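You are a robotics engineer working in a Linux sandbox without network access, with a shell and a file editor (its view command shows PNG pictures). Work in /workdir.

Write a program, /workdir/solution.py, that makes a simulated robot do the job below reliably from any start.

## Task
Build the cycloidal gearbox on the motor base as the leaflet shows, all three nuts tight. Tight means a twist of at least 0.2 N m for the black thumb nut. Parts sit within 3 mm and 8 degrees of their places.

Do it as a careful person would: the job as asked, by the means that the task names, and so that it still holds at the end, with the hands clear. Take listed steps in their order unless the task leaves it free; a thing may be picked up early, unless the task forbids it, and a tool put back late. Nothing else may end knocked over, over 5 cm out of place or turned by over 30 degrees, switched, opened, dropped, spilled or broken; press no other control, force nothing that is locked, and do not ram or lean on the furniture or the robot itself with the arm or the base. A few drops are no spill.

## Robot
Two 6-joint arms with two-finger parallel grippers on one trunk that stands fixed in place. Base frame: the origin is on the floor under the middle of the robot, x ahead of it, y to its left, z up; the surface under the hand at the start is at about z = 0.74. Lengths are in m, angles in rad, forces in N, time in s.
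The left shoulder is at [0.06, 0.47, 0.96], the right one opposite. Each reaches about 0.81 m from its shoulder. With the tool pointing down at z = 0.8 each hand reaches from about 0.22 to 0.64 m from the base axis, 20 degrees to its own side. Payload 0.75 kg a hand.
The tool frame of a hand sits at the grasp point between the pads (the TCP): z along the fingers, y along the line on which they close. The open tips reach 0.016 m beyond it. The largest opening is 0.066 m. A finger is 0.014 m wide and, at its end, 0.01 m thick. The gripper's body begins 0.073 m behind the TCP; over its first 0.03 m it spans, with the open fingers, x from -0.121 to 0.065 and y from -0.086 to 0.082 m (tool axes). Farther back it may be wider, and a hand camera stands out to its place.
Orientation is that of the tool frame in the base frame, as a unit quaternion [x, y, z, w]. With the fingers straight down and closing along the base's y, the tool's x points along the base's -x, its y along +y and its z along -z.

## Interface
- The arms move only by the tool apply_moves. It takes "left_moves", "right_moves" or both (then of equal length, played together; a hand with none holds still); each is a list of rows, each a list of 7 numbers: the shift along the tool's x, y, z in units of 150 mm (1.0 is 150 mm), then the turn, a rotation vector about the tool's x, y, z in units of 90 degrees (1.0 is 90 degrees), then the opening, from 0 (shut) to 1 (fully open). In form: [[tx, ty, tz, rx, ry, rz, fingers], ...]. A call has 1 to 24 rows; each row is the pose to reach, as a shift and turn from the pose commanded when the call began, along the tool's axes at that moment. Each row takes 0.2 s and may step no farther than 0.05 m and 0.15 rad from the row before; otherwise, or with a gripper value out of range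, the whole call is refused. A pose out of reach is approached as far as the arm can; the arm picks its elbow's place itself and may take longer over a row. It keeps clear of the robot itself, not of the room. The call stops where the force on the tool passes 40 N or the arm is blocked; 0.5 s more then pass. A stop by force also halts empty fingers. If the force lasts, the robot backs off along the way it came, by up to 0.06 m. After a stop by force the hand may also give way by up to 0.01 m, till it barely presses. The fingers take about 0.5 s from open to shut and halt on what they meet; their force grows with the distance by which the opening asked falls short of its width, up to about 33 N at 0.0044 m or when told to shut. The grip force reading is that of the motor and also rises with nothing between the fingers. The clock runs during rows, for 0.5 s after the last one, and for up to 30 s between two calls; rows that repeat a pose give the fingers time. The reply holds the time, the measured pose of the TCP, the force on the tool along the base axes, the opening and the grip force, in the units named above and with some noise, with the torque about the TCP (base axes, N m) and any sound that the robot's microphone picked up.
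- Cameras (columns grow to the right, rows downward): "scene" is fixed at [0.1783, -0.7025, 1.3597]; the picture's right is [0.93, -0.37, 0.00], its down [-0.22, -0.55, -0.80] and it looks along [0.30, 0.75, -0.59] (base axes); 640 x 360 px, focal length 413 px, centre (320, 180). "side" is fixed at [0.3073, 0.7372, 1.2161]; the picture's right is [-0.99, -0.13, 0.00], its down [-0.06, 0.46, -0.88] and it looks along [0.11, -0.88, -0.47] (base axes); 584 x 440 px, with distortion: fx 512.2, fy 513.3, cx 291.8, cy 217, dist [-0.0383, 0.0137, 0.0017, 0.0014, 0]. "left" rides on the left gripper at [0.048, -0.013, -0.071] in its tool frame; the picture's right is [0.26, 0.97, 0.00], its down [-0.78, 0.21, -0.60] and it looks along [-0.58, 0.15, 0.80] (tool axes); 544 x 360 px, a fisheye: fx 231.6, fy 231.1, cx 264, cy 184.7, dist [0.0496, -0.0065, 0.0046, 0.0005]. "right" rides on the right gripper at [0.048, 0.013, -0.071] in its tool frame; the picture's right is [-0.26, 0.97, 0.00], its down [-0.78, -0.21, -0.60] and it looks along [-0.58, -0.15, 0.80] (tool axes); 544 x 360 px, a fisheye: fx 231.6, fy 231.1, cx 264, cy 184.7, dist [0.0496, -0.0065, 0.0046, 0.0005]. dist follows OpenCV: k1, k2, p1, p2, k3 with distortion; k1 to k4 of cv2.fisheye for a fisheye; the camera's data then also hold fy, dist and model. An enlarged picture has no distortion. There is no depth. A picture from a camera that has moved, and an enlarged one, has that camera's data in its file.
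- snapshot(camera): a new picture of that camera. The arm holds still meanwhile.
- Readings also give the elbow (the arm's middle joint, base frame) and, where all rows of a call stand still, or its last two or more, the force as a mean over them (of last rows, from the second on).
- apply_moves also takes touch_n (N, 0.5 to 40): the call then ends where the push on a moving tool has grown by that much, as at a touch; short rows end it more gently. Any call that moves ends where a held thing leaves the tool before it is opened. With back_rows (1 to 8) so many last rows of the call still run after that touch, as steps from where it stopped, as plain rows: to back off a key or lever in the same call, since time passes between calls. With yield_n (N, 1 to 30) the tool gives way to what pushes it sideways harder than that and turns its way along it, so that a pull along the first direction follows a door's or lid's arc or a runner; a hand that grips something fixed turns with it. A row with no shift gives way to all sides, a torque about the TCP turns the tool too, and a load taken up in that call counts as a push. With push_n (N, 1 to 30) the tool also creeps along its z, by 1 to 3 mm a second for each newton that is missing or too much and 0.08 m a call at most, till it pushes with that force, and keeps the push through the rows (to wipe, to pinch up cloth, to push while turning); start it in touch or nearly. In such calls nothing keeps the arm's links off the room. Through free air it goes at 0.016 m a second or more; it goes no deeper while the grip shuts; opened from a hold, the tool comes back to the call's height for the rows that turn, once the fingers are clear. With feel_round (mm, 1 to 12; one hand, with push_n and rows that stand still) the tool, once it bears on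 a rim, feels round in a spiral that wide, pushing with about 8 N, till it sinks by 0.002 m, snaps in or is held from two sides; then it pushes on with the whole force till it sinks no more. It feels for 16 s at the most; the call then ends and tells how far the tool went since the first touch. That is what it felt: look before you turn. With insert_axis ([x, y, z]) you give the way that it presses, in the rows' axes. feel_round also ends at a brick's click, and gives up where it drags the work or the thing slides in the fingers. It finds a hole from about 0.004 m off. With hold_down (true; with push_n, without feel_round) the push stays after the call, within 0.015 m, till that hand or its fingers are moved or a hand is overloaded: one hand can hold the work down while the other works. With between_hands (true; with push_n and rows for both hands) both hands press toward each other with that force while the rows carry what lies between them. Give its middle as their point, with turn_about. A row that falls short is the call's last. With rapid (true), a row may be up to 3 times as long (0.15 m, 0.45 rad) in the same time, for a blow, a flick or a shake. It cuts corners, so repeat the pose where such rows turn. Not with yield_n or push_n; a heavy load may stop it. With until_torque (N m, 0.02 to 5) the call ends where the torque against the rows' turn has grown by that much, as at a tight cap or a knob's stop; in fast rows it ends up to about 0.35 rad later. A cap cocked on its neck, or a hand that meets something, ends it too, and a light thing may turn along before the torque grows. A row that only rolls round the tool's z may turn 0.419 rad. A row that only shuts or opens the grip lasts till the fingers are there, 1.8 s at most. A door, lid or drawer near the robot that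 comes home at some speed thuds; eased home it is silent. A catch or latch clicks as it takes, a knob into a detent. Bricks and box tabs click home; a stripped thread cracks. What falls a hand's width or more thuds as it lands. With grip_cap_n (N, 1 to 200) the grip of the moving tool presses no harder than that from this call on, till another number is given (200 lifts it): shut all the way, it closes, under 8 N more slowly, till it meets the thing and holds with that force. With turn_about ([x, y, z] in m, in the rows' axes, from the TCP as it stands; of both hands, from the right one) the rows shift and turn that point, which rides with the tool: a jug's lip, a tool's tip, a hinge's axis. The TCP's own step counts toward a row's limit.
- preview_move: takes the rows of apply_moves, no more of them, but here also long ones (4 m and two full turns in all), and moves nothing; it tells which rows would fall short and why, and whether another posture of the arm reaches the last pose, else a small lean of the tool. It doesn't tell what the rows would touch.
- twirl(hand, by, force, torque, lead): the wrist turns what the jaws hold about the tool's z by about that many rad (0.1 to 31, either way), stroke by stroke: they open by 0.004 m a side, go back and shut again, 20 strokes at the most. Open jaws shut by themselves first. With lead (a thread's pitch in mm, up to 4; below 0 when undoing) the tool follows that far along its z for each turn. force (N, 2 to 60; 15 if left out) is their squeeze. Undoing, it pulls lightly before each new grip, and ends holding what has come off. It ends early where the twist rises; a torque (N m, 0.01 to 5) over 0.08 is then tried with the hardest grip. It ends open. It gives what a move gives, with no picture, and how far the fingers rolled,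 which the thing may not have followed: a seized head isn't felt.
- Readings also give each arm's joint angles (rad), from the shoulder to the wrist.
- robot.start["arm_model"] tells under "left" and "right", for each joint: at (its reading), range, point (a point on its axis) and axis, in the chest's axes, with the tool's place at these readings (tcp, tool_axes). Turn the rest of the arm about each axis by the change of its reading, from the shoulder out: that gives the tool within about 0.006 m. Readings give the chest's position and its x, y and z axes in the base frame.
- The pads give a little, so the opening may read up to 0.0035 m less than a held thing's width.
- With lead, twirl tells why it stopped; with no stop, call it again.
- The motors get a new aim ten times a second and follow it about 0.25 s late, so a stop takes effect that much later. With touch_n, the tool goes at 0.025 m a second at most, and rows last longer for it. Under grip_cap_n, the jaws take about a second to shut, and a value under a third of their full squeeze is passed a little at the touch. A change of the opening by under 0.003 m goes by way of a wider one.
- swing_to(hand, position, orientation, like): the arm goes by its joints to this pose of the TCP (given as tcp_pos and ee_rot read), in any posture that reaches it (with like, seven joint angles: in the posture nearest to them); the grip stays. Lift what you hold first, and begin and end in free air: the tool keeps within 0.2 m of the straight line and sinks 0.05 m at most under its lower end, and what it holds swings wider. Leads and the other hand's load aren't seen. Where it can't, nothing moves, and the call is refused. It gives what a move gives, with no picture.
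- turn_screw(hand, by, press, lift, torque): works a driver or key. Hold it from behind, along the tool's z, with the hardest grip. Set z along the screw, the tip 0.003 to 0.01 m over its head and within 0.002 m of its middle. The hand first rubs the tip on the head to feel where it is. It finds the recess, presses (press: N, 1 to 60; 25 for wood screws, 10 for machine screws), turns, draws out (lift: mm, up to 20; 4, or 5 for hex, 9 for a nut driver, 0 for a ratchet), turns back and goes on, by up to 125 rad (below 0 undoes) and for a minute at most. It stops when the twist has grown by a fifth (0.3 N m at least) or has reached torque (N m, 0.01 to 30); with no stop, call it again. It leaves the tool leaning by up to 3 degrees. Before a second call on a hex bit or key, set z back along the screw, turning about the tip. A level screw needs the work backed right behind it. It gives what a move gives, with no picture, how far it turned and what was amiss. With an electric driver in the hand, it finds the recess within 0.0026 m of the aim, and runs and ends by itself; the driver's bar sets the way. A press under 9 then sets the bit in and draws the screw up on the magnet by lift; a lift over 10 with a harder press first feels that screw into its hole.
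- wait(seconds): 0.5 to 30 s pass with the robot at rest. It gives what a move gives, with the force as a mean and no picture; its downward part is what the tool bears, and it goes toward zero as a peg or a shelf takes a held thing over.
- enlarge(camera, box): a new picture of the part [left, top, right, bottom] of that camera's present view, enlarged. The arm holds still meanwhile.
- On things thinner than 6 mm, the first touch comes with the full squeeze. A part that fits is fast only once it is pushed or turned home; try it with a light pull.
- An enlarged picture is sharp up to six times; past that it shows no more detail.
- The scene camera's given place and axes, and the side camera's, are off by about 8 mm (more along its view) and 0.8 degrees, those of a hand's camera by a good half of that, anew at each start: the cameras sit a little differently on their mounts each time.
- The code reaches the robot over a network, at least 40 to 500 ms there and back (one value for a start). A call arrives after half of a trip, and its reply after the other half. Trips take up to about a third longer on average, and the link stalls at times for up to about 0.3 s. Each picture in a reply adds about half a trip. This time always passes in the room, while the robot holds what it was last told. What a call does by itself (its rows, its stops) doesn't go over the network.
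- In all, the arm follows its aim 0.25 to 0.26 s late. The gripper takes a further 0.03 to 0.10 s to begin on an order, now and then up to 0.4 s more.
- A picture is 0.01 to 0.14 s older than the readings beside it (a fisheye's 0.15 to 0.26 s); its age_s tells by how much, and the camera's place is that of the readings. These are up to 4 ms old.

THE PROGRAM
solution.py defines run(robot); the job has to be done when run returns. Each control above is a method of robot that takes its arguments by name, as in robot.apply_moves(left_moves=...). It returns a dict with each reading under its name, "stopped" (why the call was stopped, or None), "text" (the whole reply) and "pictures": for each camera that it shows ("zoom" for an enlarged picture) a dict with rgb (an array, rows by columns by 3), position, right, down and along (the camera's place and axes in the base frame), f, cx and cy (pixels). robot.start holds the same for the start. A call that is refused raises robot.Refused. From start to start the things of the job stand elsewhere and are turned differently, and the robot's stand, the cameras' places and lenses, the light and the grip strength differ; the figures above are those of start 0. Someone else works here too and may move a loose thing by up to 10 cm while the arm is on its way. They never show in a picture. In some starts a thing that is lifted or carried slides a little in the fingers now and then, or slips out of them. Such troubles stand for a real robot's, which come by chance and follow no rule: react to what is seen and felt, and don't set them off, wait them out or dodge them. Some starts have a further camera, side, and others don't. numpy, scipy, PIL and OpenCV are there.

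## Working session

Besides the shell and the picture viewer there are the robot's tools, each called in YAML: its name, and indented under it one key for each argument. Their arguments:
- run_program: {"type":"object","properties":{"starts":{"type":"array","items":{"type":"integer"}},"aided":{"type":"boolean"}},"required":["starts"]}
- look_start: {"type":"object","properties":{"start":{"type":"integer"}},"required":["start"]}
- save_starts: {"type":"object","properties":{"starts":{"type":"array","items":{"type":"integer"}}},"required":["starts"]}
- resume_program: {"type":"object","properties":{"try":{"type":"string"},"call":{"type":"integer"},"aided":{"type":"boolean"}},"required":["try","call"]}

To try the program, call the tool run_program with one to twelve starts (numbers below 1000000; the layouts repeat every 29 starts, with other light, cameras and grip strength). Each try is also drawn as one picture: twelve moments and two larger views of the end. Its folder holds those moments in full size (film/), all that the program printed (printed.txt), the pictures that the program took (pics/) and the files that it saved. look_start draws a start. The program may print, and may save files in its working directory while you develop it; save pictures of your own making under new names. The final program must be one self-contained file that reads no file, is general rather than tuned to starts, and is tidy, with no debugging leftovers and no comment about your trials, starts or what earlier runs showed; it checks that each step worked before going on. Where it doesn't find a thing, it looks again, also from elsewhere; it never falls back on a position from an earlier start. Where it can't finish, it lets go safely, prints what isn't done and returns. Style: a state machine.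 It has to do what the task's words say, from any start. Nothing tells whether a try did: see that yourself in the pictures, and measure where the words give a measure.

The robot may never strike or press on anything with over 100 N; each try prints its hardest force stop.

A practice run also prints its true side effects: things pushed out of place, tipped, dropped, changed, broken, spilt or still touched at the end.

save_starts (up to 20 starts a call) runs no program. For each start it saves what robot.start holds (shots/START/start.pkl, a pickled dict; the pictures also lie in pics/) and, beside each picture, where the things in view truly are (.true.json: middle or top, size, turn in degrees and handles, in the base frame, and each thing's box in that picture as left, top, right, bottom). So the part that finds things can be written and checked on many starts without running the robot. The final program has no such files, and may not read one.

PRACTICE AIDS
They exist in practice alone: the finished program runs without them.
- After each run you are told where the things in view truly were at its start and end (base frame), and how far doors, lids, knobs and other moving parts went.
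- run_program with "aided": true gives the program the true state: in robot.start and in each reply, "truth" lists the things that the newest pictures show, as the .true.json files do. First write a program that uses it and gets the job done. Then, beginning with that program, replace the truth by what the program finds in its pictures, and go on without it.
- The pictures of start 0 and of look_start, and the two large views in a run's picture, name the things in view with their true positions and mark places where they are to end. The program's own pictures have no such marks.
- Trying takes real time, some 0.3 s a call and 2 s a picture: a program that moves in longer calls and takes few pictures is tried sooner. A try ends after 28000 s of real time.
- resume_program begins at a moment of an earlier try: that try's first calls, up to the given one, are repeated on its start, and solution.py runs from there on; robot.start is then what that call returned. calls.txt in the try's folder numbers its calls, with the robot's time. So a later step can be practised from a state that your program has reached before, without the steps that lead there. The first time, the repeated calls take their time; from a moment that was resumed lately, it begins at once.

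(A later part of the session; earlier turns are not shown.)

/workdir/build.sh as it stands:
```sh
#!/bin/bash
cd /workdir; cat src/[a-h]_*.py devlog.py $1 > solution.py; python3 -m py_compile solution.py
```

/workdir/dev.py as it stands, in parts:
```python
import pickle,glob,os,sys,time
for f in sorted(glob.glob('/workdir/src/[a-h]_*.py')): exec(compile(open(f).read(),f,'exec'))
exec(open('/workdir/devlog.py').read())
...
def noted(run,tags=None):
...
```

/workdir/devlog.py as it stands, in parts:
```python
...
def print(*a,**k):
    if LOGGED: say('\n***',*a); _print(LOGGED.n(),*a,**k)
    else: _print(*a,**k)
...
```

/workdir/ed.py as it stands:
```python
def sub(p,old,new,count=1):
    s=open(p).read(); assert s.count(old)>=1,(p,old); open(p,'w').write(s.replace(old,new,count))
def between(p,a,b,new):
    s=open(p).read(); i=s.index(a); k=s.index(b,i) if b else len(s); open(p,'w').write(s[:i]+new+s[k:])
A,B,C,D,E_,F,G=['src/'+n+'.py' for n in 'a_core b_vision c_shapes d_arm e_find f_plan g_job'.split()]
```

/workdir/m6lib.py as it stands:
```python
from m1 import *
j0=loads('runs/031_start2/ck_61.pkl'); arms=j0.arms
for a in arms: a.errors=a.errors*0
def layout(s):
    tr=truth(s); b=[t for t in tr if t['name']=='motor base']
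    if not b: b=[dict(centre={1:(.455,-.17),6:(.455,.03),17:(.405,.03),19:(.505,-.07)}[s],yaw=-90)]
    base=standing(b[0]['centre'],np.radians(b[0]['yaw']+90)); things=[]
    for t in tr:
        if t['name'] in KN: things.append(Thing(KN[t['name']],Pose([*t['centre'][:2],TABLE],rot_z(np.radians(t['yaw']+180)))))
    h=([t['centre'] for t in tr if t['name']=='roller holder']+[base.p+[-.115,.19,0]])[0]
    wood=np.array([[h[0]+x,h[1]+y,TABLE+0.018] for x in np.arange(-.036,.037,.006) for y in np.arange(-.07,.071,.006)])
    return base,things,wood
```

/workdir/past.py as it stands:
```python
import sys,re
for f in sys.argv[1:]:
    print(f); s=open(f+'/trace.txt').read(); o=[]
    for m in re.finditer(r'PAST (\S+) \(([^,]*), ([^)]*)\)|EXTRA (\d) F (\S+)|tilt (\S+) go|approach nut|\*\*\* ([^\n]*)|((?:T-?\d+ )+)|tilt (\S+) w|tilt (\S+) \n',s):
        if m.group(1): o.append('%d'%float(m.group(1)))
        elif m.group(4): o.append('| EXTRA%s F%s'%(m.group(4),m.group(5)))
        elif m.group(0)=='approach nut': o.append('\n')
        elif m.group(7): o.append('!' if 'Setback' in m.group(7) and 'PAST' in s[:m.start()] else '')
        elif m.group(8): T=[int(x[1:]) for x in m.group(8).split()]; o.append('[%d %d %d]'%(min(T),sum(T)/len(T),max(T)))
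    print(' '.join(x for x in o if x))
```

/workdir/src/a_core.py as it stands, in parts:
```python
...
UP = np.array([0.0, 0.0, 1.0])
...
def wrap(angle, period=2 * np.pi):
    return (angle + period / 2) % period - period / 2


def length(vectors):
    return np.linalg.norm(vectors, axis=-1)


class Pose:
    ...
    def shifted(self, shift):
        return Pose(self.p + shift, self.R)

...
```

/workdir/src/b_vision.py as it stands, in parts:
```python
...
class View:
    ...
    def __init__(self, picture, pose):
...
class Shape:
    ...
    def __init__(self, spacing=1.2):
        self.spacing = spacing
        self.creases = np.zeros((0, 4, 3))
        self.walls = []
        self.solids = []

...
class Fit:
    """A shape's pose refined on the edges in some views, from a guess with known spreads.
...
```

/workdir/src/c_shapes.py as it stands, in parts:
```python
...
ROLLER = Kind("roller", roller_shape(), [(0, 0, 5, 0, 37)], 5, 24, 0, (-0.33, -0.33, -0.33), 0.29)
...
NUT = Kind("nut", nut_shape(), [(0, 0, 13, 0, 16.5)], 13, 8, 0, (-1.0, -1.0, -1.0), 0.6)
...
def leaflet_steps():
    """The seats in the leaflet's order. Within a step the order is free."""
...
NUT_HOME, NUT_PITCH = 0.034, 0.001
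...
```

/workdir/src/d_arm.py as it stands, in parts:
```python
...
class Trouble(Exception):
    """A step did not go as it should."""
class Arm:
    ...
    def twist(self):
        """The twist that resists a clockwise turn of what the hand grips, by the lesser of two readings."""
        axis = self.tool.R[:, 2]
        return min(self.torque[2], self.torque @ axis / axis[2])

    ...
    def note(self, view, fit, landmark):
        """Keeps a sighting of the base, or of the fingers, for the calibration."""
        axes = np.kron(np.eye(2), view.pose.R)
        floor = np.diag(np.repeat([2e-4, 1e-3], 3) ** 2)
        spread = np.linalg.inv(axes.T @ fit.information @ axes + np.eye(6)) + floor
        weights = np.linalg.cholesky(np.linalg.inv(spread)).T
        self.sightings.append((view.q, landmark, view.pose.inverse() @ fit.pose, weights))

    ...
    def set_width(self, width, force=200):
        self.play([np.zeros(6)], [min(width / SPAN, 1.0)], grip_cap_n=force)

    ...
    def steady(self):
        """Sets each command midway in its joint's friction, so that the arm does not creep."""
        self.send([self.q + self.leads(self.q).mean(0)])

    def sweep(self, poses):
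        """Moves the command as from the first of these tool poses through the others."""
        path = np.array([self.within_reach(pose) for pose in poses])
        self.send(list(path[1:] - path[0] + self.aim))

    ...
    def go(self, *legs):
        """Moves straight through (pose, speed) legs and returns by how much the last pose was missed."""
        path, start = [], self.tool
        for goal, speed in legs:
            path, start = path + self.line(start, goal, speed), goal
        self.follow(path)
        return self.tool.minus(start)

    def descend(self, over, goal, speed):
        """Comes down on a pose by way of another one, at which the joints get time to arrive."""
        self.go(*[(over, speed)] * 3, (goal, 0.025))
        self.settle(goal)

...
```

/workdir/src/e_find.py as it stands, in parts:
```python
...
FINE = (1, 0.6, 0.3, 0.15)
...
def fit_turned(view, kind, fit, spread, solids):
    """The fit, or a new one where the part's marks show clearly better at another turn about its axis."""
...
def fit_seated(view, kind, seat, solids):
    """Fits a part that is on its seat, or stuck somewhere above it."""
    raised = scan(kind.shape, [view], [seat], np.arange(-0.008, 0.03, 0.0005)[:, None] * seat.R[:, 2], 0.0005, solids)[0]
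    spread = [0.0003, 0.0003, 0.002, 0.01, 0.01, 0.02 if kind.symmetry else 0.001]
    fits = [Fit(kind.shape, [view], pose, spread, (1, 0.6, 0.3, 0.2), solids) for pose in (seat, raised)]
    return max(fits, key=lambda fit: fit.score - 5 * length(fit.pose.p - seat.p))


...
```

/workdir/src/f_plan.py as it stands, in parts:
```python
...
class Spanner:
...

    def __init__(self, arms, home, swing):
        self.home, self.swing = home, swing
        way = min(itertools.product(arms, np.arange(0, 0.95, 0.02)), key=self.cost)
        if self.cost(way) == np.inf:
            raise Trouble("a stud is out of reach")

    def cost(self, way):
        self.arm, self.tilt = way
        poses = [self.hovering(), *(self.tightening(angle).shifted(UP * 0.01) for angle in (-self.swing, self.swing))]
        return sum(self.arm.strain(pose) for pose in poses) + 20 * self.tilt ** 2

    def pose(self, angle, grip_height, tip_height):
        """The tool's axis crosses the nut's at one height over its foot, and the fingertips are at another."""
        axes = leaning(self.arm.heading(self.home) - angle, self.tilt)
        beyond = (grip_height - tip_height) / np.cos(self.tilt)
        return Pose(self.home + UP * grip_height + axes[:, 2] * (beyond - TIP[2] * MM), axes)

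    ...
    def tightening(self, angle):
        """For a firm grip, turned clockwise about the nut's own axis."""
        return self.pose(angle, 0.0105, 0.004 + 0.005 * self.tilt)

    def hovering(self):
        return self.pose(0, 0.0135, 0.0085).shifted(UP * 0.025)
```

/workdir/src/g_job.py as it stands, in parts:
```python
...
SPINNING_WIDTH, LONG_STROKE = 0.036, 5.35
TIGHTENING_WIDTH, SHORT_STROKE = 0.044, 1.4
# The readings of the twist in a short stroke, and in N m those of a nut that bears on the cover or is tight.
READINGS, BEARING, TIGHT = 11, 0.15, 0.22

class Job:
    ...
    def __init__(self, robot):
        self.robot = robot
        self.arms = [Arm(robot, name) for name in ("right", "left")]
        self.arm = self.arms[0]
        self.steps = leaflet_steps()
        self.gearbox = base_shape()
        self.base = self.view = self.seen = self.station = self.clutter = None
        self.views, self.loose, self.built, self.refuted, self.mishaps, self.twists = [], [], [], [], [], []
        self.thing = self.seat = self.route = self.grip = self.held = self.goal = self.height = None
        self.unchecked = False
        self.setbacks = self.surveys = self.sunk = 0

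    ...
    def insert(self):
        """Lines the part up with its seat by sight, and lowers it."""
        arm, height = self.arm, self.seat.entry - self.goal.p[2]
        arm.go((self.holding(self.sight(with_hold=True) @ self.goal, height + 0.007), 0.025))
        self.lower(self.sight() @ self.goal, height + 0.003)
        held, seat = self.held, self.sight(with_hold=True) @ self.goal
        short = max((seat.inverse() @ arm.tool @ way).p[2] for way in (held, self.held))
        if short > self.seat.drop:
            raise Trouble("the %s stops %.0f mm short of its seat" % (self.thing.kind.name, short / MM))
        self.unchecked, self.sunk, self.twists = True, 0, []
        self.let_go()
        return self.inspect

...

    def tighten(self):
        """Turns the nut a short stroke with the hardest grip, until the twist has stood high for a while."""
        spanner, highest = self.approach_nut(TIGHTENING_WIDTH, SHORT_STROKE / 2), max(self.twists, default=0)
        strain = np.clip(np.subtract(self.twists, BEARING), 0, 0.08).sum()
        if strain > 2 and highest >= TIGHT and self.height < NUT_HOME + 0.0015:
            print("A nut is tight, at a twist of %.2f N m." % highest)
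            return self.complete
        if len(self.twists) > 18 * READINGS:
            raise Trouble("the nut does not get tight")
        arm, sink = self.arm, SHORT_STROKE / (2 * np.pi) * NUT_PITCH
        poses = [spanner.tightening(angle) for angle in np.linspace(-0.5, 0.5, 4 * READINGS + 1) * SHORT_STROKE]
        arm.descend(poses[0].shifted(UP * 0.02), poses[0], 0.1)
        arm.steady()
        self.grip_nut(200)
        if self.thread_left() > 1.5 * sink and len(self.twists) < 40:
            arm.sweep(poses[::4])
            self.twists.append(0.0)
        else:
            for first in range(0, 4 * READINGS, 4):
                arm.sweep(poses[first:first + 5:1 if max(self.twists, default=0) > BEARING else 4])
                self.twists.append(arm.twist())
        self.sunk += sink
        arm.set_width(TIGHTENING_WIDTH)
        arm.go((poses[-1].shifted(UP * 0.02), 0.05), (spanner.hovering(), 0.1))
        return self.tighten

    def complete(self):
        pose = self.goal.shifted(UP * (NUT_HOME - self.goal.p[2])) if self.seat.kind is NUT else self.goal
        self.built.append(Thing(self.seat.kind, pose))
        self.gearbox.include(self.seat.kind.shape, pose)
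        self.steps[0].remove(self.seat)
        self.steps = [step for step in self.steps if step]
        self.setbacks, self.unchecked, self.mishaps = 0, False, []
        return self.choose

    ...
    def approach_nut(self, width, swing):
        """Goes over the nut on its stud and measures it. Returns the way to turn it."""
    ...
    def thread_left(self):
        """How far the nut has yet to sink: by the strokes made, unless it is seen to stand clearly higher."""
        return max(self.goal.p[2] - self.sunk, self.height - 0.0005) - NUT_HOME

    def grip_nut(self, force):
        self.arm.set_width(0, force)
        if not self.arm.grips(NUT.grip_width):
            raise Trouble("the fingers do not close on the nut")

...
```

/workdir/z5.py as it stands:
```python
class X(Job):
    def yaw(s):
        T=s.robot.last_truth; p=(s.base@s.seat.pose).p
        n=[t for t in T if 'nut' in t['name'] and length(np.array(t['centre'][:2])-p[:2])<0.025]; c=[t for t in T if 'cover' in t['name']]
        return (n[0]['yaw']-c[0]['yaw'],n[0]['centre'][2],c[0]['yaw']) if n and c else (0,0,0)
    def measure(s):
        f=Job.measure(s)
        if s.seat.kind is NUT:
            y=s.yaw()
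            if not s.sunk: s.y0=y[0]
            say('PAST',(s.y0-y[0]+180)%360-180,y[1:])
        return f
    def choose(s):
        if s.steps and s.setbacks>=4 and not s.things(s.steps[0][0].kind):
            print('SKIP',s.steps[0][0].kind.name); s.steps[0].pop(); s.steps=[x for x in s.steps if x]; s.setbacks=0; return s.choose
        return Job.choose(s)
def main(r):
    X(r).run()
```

```bash
cd /workdir && cat > /tmp/e4.py <<'E'
import sys; sys.path.insert(0,'/workdir')
from ed import *
between(G,"    def tighten(self):","    def complete(self):",'''    def tighten(self):
        """Turns the nut a short stroke with the hardest grip, until the twist has stood high for a while."""
        spanner = self.approach_nut(TIGHTENING_WIDTH, SHORT_STROKE / 2)
        arm, sink, highest = self.arm, SHORT_STROKE / (2 * np.pi) * NUT_PITCH, max(self.twists, default=0)
        strain = np.clip(np.subtract(self.twists, BEARING), 0, 0.08).sum()
        if strain > 2 and highest >= TIGHT and self.height < NUT_HOME + 0.0015:
            print("A nut is tight, at a twist of %.2f N m." % highest)
            return self.complete
        self.strokes += 1
        if self.strokes > MOST_STROKES:
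            raise Trouble("the nut does not get tight")
        stages = 1 if self.thread_left() > 1.5 * sink and highest < BEARING else READINGS
        angles = np.linspace(-0.5, 0.5, stages + 1) * SHORT_STROKE
        arm.descend(spanner.tightening(angles[0]).shifted(UP * 0.02), spanner.tightening(angles[0]), 0.1)
        arm.steady()
        self.grip_nut(200)
        self.sunk += sink
        for start, end in zip(angles, angles[1:]):
            rows = (4 if max(self.twists, default=0) > BEARING else 1) * READINGS // stages
            arm.sweep([spanner.tightening(angle) for angle in np.linspace(start, end, rows + 1)])
            self.twists.append(arm.twist())
        arm.set_width(TIGHTENING_WIDTH)
        arm.go((spanner.tightening(end).shifted(UP * 0.02), 0.05), (spanner.hovering(), 0.1))
        return self.tighten

''')
sub(G,"TIGHTENING_WIDTH, SHORT_STROKE = 0.044, 1.4\n","TIGHTENING_WIDTH, SHORT_STROKE = 0.044, 1.4\nMOST_STROKES = 45\n")
sub(G,"self.setbacks = self.surveys = self.sunk = 0","self.setbacks = self.surveys = self.sunk = self.strokes = 0")
sub(G,"self.unchecked, self.sunk, self.twists = True, 0, []","self.unchecked, self.sunk, self.strokes, self.twists = True, 0, 0, []")
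between(F,"    def __init__(self, arms, home, swing):","    def pose(self, angle, grip_height",'''    def __init__(self, arms, home, swing):
        self.home, ways = home, []
        for self.arm, self.tilt in itertools.product(arms, np.arange(0, 0.95, 0.02)):
            poses = [self.hovering(), *(self.tightening(angle).shifted(UP * 0.01) for angle in (-swing, swing))]
            ways.append((sum(map(self.arm.strain, poses)) + 20 * self.tilt ** 2, self.arm, self.tilt))
        cost, self.arm, self.tilt = min(ways, key=lambda way: way[0])
        if cost == np.inf:
            raise Trouble("a stud is out of reach")

''')
E
python3 /tmp/e4.py && ./build.sh z5.py && sed -i 's/NUT_HOME\])); o+=.*$/NUT_HOME]),0.7); o+="[%s%.2f]"%(sp.arm.name[0],sp.tilt)/' m6.py && cat > u9.py <<'E'
from dev import *
for run in sorted(glob.glob('runs/040_*')):
    o=[]
    for v in noted(run,['look','hand','seated']):
        kind,pose=v.note['items'][-1]; so=v.note['solids']; t=v.note['tag']
        if t=='seated' and kind is ROLLER:
            continue
        if t=='seated' or kind is NUT and v.call%3: continue
        if kind is ROLLER and v.call%5: continue
        f=Fit(kind.shape,[v],pose,[.002]*3+[.01,.01,.05],FINE,so); t0=time.time(); g=fit_turned(v,kind,f,[.002]*3+[.01,.01,.05],so)
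        if g is not f: o.append('%d %s %s %.2f->%.2f by %.2f (%.1fs)'%(v.call,t,kind.name,f.score,g.score,wrap(g.pose.yaw-f.pose.yaw,2*np.pi/kind.symmetry),time.time()-t0))
    print(run,o,flush=True)
    o=[]; V=noted(run,['base','seated'])
    for b,v in zip(V,V[1:]):
        kind,pose=v.note['items'][-1]
        if v.note['tag']=='seated' and kind is ROLLER:
            base=b.note['items'][-1][1]; seat=min((base@s.pose for s in leaflet_steps()[1]),key=lambda p:length(p.p-pose.p))
            f=fit_seated(v,kind,seat,v.note['solids']); o.append('%.1f>%.1f'%((pose.p-seat.p)[2]*1e3,(f.pose.p-seat.p)[2]*1e3))
    print(o,flush=True)
E
(timeout 500 python3 m6.py 8 9 18 19 15 17 > /tmp/m6a.txt 2>&1 &) ; timeout 550 python3 u9.py; sleep 120; cat /tmp/m6a.txt
```

```text
runs/040_start14 []
['-0.6>-0.6', '-0.2>-0.3', '1.6>-0.3', '0.3>0.3', '-0.8>-0.8', '0.2>-0.2', '11.6>0.4', '-0.3>-0.4']
runs/040_start15 ['535 look flange 0.81->0.84 by 0.29 (0.2s)', '540 hand flange 0.75->0.85 by 0.34 (0.2s)', '542 hand flange 0.74->0.79 by 0.34 (0.2s)', '551 hand flange 0.75->0.78 by 0.28 (0.2s)', '555 hand flange 0.79->0.82 by 0.36 (0.2s)', '557 hand flange 0.78->0.79 by 0.42 (0.2s)', '566 hand flange 0.75->0.79 by 0.32 (0.2s)', '570 hand flange 0.76->0.80 by 0.45 (0.2s)', '572 hand flange 0.79->0.79 by 0.50 (0.2s)', '581 hand flange 0.72->0.75 by 0.48 (0.2s)']
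['-0.1>0.1', '-0.5>-0.5', '0.0>0.1', '-0.7>-0.7', '2.3>2.4', '-0.4>-0.4', '1.4>1.5', '-0.4>-0.4']
runs/040_start19 ['397 look flange 0.81->0.81 by -0.23 (0.2s)', '399 look flange 0.82->0.83 by -0.52 (0.2s)', '403 hand flange 0.78->0.84 by -0.52 (0.2s)', '405 hand flange 0.79->0.85 by -0.51 (0.2s)']
['0.4>0.2', '-0.2>-0.2', '0.1>0.0', '-0.2>-0.2', '0.2>0.2', '-0.0>-0.0', '-0.3>-0.2']
runs/040_start2 []
['-0.7>-0.8', '0.1>-0.1', '1.3>-0.3', '0.2>0.1', '-0.5>-0.4', '-0.3>-0.4', '0.2>0.2']
8 [ 0.455 -0.07 ] caL0.2/0.2+0.1>R0.0/0.2+0.2 roR0.0/0.0+0.0 roR0.1/0.0+0.1 roR0.2/0.4+0.3 roL0.4/0.3+0.5 roL0.3/0.2+0.5 roL0.5/0.5+0.9 roR1.0/4.4+2.4>R0.2/0.1+0.5 diR0.0/0.0+0.7 flL0.7/1.4+1.0>R0.1/0.0+0.0 coR0.0/0.1+0.1 nuR0.0/0.1+0.0[r0.00] nuR0.1/0.1+0.1[r0.10] nuR0.2/0.1+0.2[r0.18] t90
```

```bash
sleep 200; cat /tmp/m6a.txt
```

```text
8 [ 0.455 -0.07 ] caL0.2/0.2+0.1>R0.0/0.2+0.2 roR0.0/0.0+0.0 roR0.1/0.0+0.1 roR0.2/0.4+0.3 roL0.4/0.3+0.5 roL0.3/0.2+0.5 roL0.5/0.5+0.9 roR1.0/4.4+2.4>R0.2/0.1+0.5 diR0.0/0.0+0.7 flL0.7/1.4+1.0>R0.1/0.0+0.0 coR0.0/0.1+0.1 nuR0.0/0.1+0.0[r0.00] nuR0.1/0.1+0.1[r0.10] nuR0.2/0.1+0.2[r0.18] t90
9 [ 0.455 -0.07 ] caL0.7/2.5+1.0>R0.0/0.2+0.2 roR0.0/0.0+0.0 roR0.1/0.0+0.1 roL0.4/0.3+0.5 roL0.3/0.2+0.5 roL0.4/0.5+0.5 roL0.5/2.0+1.1 roL0.6/2.4+2.0 diL0.5/0.5+1.7 flR0.3/0.3+0.2 coR0.1/0.1+0.1 nuR0.2/0.1+0.2[r0.18] nuR0.0/0.3+0.0[r0.00] nuL0.2/0.1+0.2[r0.10] t101
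18 [ 0.455 -0.07 ] caR0.1/0.1+0.5 roR0.0/0.0+0.0 roR0.0/0.0+0.0 roR0.1/0.0+0.1 roR0.0/0.0+0.1 roR0.3/0.2+0.1 roL0.3/0.3+0.5 roL0.8/2.1+1.4>R0.2/0.1+0.5 diL0.5/0.7+1.7 flR0.4/0.4+0.3 coR0.1/0.0+0.1 nuR0.1/0.1+0.1[r0.10] nuR0.2/0.1+0.2[r0.18] nuR0.0/0.6+0.0[r0.00] t89
19 [ 0.505 -0.07 ] caL0.0/0.2+0.1>R0.2/0.1+0.5 roR0.1/0.0+0.1 roR0.4/0.4+0.5 roL0.5/0.5+1.1 roR0.5/1.2+1.1 roL0.4/1.0+1.4 roL0.3/1.4+0.2>R0.3/0.2+0.5 roL0.3/1.2+0.2>R0.1/0.0+0.1 diL0.7/1.7+1.1>R0.2/0.1+0.8 flL0.1/0.0+0.0>R0.2/0.1+0.1 coR0.4/0.6+0.5 nuR0.0/0.0+0.0[r0.00] nuR0.3/0.2+0.2[r0.22] nuR0.4/0.4+0.4[r0.40] t86
```

```bash
pkill -f m6.py; cd /workdir; ./build.sh z5.py
```

```text
(no output)
```

run_program:
  starts: [3,17,43,48]
  aided: true

```text
start 3: the program ran to its end; ended at 2154 s after 1093 calls; force stops 0; side effects: none; picture: runs/041_start3/film.png
truly, at the start (base frame, m): brass cam middle [0.403, -0.237, 0.751], turned 160.0 degrees; steel roller middle [0.364, 0.032, 0.758], turned 139.0 degrees; steel roller middle [0.424, 0.168, 0.758], turned 12.0 degrees; steel roller middle [0.452, 0.088, 0.758], turned 79.0 degrees; steel roller middle [0.444, -0.163, 0.758], turned -82.0 degrees; steel roller middle [0.404, -0.123, 0.758], turned 2.0 degrees; steel roller middle [0.317, -0.119, 0.758], turned -3.0 degrees; steel roller middle [0.287, 0.174, 0.758], turned 101.0 degrees; green lobed disc middle [0.477, 0.286, 0.751], turned -12.0 degrees; purple output flange middle [0.576, 0.062, 0.768], turned -41.0 degrees; clear cover middle [0.682, -0.217, 0.75], turned -162.0 degrees; black thumb nut middle [0.57, -0.127, 0.748], turned -32.0 degrees; black thumb nut middle [0.349, -0.051, 0.748], turned 74.0 degrees; black thumb nut middle [0.523,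 -0.18, 0.748], turned -4.0 degrees; roller holder middle [0.34, 0.17, 0.749], turned -90.0 degrees; motor base middle [0.455, -0.02, 0.795], turned -90.0 degrees
truly, at the end (base frame, m): brass cam middle [0.455, -0.032, 0.815], turned -100.0 degrees; steel roller middle [0.475, -0.004, 0.812], turned 130.0 degrees; steel roller middle [0.426, -0.017, 0.812], turned -8.0 degrees; steel roller middle [0.489, -0.029, 0.812], turned 78.0 degrees; steel roller middle [0.477, -0.055, 0.812], turned -85.0 degrees; steel roller middle [0.45, -0.063, 0.812], turned -9.0 degrees; steel roller middle [0.427, -0.045, 0.812], turned -14.0 degrees; steel roller middle [0.447, 0.002, 0.812], turned 42.0 degrees; green lobed disc middle [0.456, -0.032, 0.815], turned -159.0 degrees; purple output flange middle [0.456, -0.03, 0.834], turned -38.0 degrees; clear cover middle [0.469, -0.032, 0.842], turned -101.0 degrees; black thumb nut middle [0.512, -0.041, 0.846], turned -53.0 degrees; black thumb nut middle [0.437, 0.025, 0.846], turned 6.0 degrees; black thumb nut middle [0.418, -0.074, 0.846], turned -29.0 degrees; blue lock pin middle [0.331, 0.458, 0.755], turned -90.0 degrees; brass collet middle [0.335, -0.49, 0.766], turned -90.0 degrees
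510 Setback: stopped in row 4 (right hand): the held thing left the tool; the commanded pose is now the measured one
648 A nut is tight, at a twist of 0.27 N m.
844 A nut is tight, at a twist of 0.30 N m.
889 Setback: the fingers of the right hand do not get round the part
1091 A nut is tight, at a twist of 0.31 N m.
1093 The gearbox is built and its three nuts are tight.
1093 calls 1093 real 3944 s

start 17: the program ran to its end; ended at 1974 s after 919 calls; force stops 0; side effects: none; picture: runs/041_start17/film.png
truly, at the start (base frame, m): brass cam middle [0.474, -0.117, 0.751], turned -4.0 degrees; steel roller middle [0.291, 0.011, 0.758], turned 114.0 degrees; steel roller middle [0.534, 0.07, 0.758], turned -179.0 degrees; steel roller middle [0.471, 0.14, 0.758], turned 135.0 degrees; steel roller middle [0.379, 0.088, 0.758], turned 174.0 degrees; steel roller middle [0.292, 0.29, 0.758], turned -116.0 degrees; steel roller middle [0.304, -0.039, 0.758], turned -120.0 degrees; steel roller middle [0.566, -0.066, 0.758], turned 162.0 degrees; green lobed disc middle [0.395, 0.155, 0.751], turned -100.0 degrees; purple output flange middle [0.53, 0.003, 0.768], turned -136.0 degrees; clear cover middle [0.541, -0.249, 0.75], turned -3.0 degrees; black thumb nut middle [0.309, -0.138, 0.748], turned 163.0 degrees; black thumb nut middle [0.396, -0.218, 0.748], turned 131.0 degrees; black thumb nut middle [0.318, -0.243, 0.748], turned 104.0 degrees; bend scale middle [0.514, -0.44, 0.845], turned -90.0 degrees; roller holder middle [0.272, 0.208, 0.749], turned -82.0 degrees
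truly, at the end (base frame, m): brass cam middle [0.41, -0.025, 0.815], turned -91.0 degrees; steel roller middle [0.409, -0.056, 0.812], turned 99.0 degrees; steel roller middle [0.426, 0.006, 0.812], turned -162.0 degrees; steel roller middle [0.397, 0.007, 0.812], turned 131.0 degrees; steel roller middle [0.378, -0.015, 0.812], turned 172.0 degrees; steel roller middle [0.435, -0.045, 0.812], turned 141.0 degrees; steel roller middle [0.384, -0.043, 0.812], turned -81.0 degrees; steel roller middle [0.443, -0.017, 0.812], turned 151.0 degrees; green lobed disc middle [0.411, -0.025, 0.815], turned -155.0 degrees; purple output flange middle [0.41, -0.023, 0.834], turned -155.0 degrees; clear cover middle [0.404, -0.011, 0.842], turned 28.0 degrees; black thumb nut middle [0.383, 0.028, 0.846], turned 162.0 degrees; black thumb nut middle [0.468, -0.026, 0.846], turned -4.0 degrees; black thumb nut middle [0.379, -0.072, 0.846], turned 21.0 degrees; brass collet middle [0.285, -0.49, 0.766], turned -90.0 degrees; blue lock pin middle [0.281, 0.458, 0.755], turned -90.0 degrees
228 Setback: no roller is found
265 Setback: the roller is not where it was seen
551 A nut is tight, at a twist of 0.37 N m.
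688 A nut is tight, at a twist of 0.34 N m.
917 A nut is tight, at a twist of 0.34 N m.
919 The gearbox is built and its three nuts are tight.
919 calls 919 real 3305 s

start 43: the program ran to its end; ended at 1758 s after 874 calls; force stops 0; side effects: none; picture: runs/041_start43/film.png
truly, at the start (base frame, m): brass cam middle [0.349, 0.029, 0.751], turned -27.0 degrees; steel roller middle [0.272, 0.104, 0.758], turned 95.0 degrees; steel roller middle [0.611, 0.305, 0.758], turned -151.0 degrees; steel roller middle [0.548, 0.219, 0.758], turned 161.0 degrees; steel roller middle [0.492, 0.358, 0.758], turned -143.0 degrees; steel roller middle [0.4, 0.411, 0.758], turned -2.0 degrees; steel roller middle [0.512, 0.296, 0.758], turned -152.0 degrees; steel roller middle [0.309, -0.146, 0.758], turned 22.0 degrees; green lobed disc middle [0.588, 0.132, 0.751], turned -91.0 degrees; purple output flange middle [0.687, 0.299, 0.768], turned -132.0 degrees; clear cover middle [0.467, -0.13, 0.75], turned -91.0 degrees; black thumb nut middle [0.567, -0.015, 0.748], turned 172.0 degrees; black thumb nut middle [0.314, -0.204, 0.748], turned -74.0 degrees; black thumb nut middle [0.291, -0.052, 0.748], turned -111.0 degrees; roller holder middle [0.34, 0.22, 0.749], turned -90.0 degrees; motor base middle [0.455, 0.03, 0.795], turned -90.0 degrees
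truly, at the end (base frame, m): brass cam middle [0.464, 0.042, 0.815], turned -76.0 degrees; steel roller middle [0.472, 0.076, 0.812], turned 135.0 degrees; steel roller middle [0.493, 0.058, 0.812], turned 136.0 degrees; steel roller middle [0.442, 0.019, 0.812], turned 134.0 degrees; steel roller middle [0.43, 0.046, 0.812], turned 22.0 degrees; steel roller middle [0.492, 0.029, 0.812], turned -72.0 degrees; steel roller middle [0.443, 0.071, 0.812], turned -136.0 degrees; steel roller middle [0.469, 0.012, 0.812], turned -8.0 degrees; green lobed disc middle [0.464, 0.043, 0.815], turned -138.0 degrees; purple output flange middle [0.463, 0.045, 0.834], turned -136.0 degrees; clear cover middle [0.476, 0.047, 0.842], turned -79.0 degrees; black thumb nut middle [0.52, 0.055, 0.846], turned 109.0 degrees; black thumb nut middle [0.444, -0.011, 0.846], turned -98.0 degrees; black thumb nut middle [0.425, 0.088, 0.846], turned -124.0 degrees; brass collet middle [0.335, -0.44, 0.766], turned -90.0 degrees; blue lock pin middle [0.331, 0.508, 0.755], turned -90.0 degrees
301 Setback: no flange is found
505 A nut is tight, at a twist of 0.44 N m.
621 A nut is tight, at a twist of 0.41 N m.
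872 A nut is tight, at a twist of 0.41 N m.
874 The gearbox is built and its three nuts are tight.
874 calls 874 real 2865 s

start 48: the program ran to its end; ended at 1913 s after 965 calls; force stops 0; side effects: none; picture: runs/041_start48/film.png
truly, at the start (base frame, m): brass cam middle [0.327, 0.202, 0.751], turned -63.0 degrees; steel roller middle [0.31, 0.136, 0.758], turned 164.0 degrees; steel roller middle [0.396, 0.233, 0.758], turned -102.0 degrees; steel roller middle [0.368, -0.069, 0.758], turned 67.0 degrees; steel roller middle [0.629, -0.102, 0.758], turned -2.0 degrees; steel roller middle [0.449, 0.228, 0.758], turned -42.0 degrees; steel roller middle [0.64, 0.153, 0.758], turned 156.0 degrees; steel roller middle [0.51, 0.22, 0.758], turned 158.0 degrees; green lobed disc middle [0.701, 0.146, 0.751], turned 48.0 degrees; purple output flange middle [0.496, 0.138, 0.768], turned -85.0 degrees; clear cover middle [0.701, -0.299, 0.75], turned -170.0 degrees; black thumb nut middle [0.538, -0.184, 0.748], turned 105.0 degrees; black thumb nut middle [0.319, 0.012, 0.748], turned -34.0 degrees; black thumb nut middle [0.365, -0.289, 0.748], turned 58.0 degrees; motor base middle [0.505, -0.07, 0.795], turned -90.0 degrees; roller holder middle [0.39, 0.12, 0.749], turned -90.0 degrees
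truly, at the end (base frame, m): brass cam middle [0.507, -0.073, 0.815], turned -89.0 degrees; steel roller middle [0.533, -0.092, 0.812], turned 134.0 degrees; steel roller middle [0.522, -0.041, 0.812], turned 158.0 degrees; steel roller middle [0.507, -0.104, 0.812], turned 74.0 degrees; steel roller middle [0.54, -0.064, 0.812], turned -53.0 degrees; steel roller middle [0.481, -0.091, 0.812], turned -80.0 degrees; steel roller middle [0.475, -0.063, 0.812], turned 146.0 degrees; steel roller middle [0.493, -0.041, 0.812], turned 78.0 degrees; green lobed disc middle [0.508, -0.072, 0.815], turned 30.0 degrees; purple output flange middle [0.507, -0.071, 0.834], turned 149.0 degrees; clear cover middle [0.52, -0.072, 0.842], turned -90.0 degrees; black thumb nut middle [0.565, -0.071, 0.846], turned 55.0 degrees; black thumb nut middle [0.479, -0.02, 0.846], turned -103.0 degrees; black thumb nut middle [0.478, -0.121, 0.846], turned -32.0 degrees; blue lock pin middle [0.38, 0.408, 0.755], turned -90.0 degrees; blue lock pin middle [0.38, 0.452, 0.755], turned -90.0 degrees
56 Setback: the left arm does not arrive
413 Setback: the disc stops 5 mm short of its seat
639 A nut is tight, at a twist of 0.38 N m.
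755 A nut is tight, at a twist of 0.39 N m.
963 A nut is tight, at a twist of 0.42 N m.
965 The gearbox is built and its three nuts are tight.
965 calls 965 real 3001 s
```

```bash
cd /workdir; ls; ls runs | tail -20; wc -l src/*.py; cat build.sh; python3 past.py runs/041_*
```

```text
D5.pkl
P9.pkl
__pycache__
b1.py
build.sh
cal0.pkl
cal8.pkl
dev.py
devlog.py
ed.py
fit0.py
fr.pkl
fr.py
g1.py
g2.py
g3.py
g4.py
g5.py
g6.py
g7.py
h1.py
h2.py
h3.py
h4.py
h5.py
h6.py
h7.py
h8.py
h9.py
k1.py
k2.py
k3.py
kin.py
lay.py
m1.py
m2.py
m3.py
m4.py
m5.py
m5b.py
m6.py
m6lib.py
m7.py
m8.py
m9.py
mont.py
n1.py
old
past.py
pics
ps5.pkl
q1.py
q2.py
q3.py
q4.py
q5.py
q6.py
q7.py
q8.py
r1.py
r2.py
r3.py
r4.py
r5.py
r6.py
r7.py
r8.py
r9.py
runs
s1.py
s2.py
s3.py
s4.py
s5.py
shots
show.py
solution.py
src
start0
sv.py
t2.py
t3.py
tr.py
u1.py
u2.py
u3.py
u4.py
u5.py
u6.py
u7.py
u8.py
u9.py
vis0.py
x1.py
x2.py
x3.py
x3a.py
xlib2.py
y1.py
y2.py
z0.py
z1.py
z2.py
z3.py
z4.py
z5.py
036_start19
036_start2
036_start3
037_start0
037_start19
037_start2
037_start3
038_start1
038_start4
038_start6
038_start8
039_start1
040_start14
040_start15
040_start19
040_start2
041_start17
041_start3
041_start43
041_start48
  148 src/a_core.py
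  265 src/b_vision.py
  204 src/c_shapes.py
  326 src/d_arm.py
  177 src/e_find.py
  190 src/f_plan.py
  476 src/g_job.py
 1786 total
#!/bin/bash
cd /workdir; cat src/[a-h]_*.py devlog.py $1 > solution.py; python3 -m py_compile solution.py
runs/041_start17

 0 0 -24 -24 [-1 5 14] 58 [8 22 33] 83 [15 22 31] 86 [12 23 37] 89 [13 23 33] 91 
 0 0 -37 -37 [3 14 31] 18 [13 23 34] 24 [14 24 33] 27 [7 23 33] 30 
 0 0 42 42 [-3 2 7] 123 [-4 2 7] -158 [-6 2 7] -76 [-4 2 9] 9 [-3 2 7] 86 [9 17 27] 142 [10 23 33] 143 [12 23 34] 144 [14 23 32] 173
runs/041_start3

 0 0 -30 -30 [-1 11 30] 16 [11 18 29] 19 [10 16 26] 21 [7 16 24] 23 [8 16 27] 25 [4 15 25] 27 [1 16 30] ! 28 28 28 [10 16 23] 29 [12 19 27] 30 [10 16 24] 31 [11 17 25] 32 [10 16 25] 33 [10 17 21] 34 [11 17 23] 35 
 0 0 -10 -10 [8 17 30] 18 [10 17 27] 21 [13 18 26] 23 [11 17 23] 24 [10 17 24] 26 [8 15 22] 28 [8 16 29] 29 
 0 0 ! -143 -143 81 81 [2 2 2] 163 [-1 -1 -1] -118 [9 9 9] -36 [1 10 21] 18 [6 17 28] 22 [3 16 31] 24 [7 15 23] 26 [8 17 28] 28 [11 18 29] 30 [7 15 26] 31 [3 15 27] 32
runs/041_start43

 0 0 -26 -26 [5 20 36] 24 [22 33 44] 28 [20 30 40] 31 
 0 0 -9 -9 [13 24 34] 27 [19 29 40] 31 [16 27 41] 34 
 0 0 113 113 [-6 -6 -6] -165 [-4 -4 -4] -86 [-1 -1 -1] -5 [-7 -7 -7] 60 [5 5 5] 141 [-5 -5 -5] -138 [4 4 4] -56 [-2 -2 -2] 20 [-7 0 11] 101 [-10 -2 4] -178 [-6 8 27] -84 [-6 5 22] -17 [15 26 37] 22 [11 26 36] 50 [19 29 41] 51
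runs/041_start48

 0 0 -26 -26 [3 5 11] 56 [9 26 36] 82 [18 26 38] 87 [16 27 37] 89 
 0 0 10 10 [13 22 37] 45 [17 26 39] 47 [16 26 38] 48 
 0 0 113 113 [3 3 3] -164 [-3 -3 -3] -79 [-7 -7 -7] 5 [1 1 1] 86 [-11 -11 -11] 171 [-1 -1 -1] -106 [-12 -12 -12] -25 [3 17 31] 25 [15 28 40] 35 [15 27 42] 38 [12 24 37] 41
```

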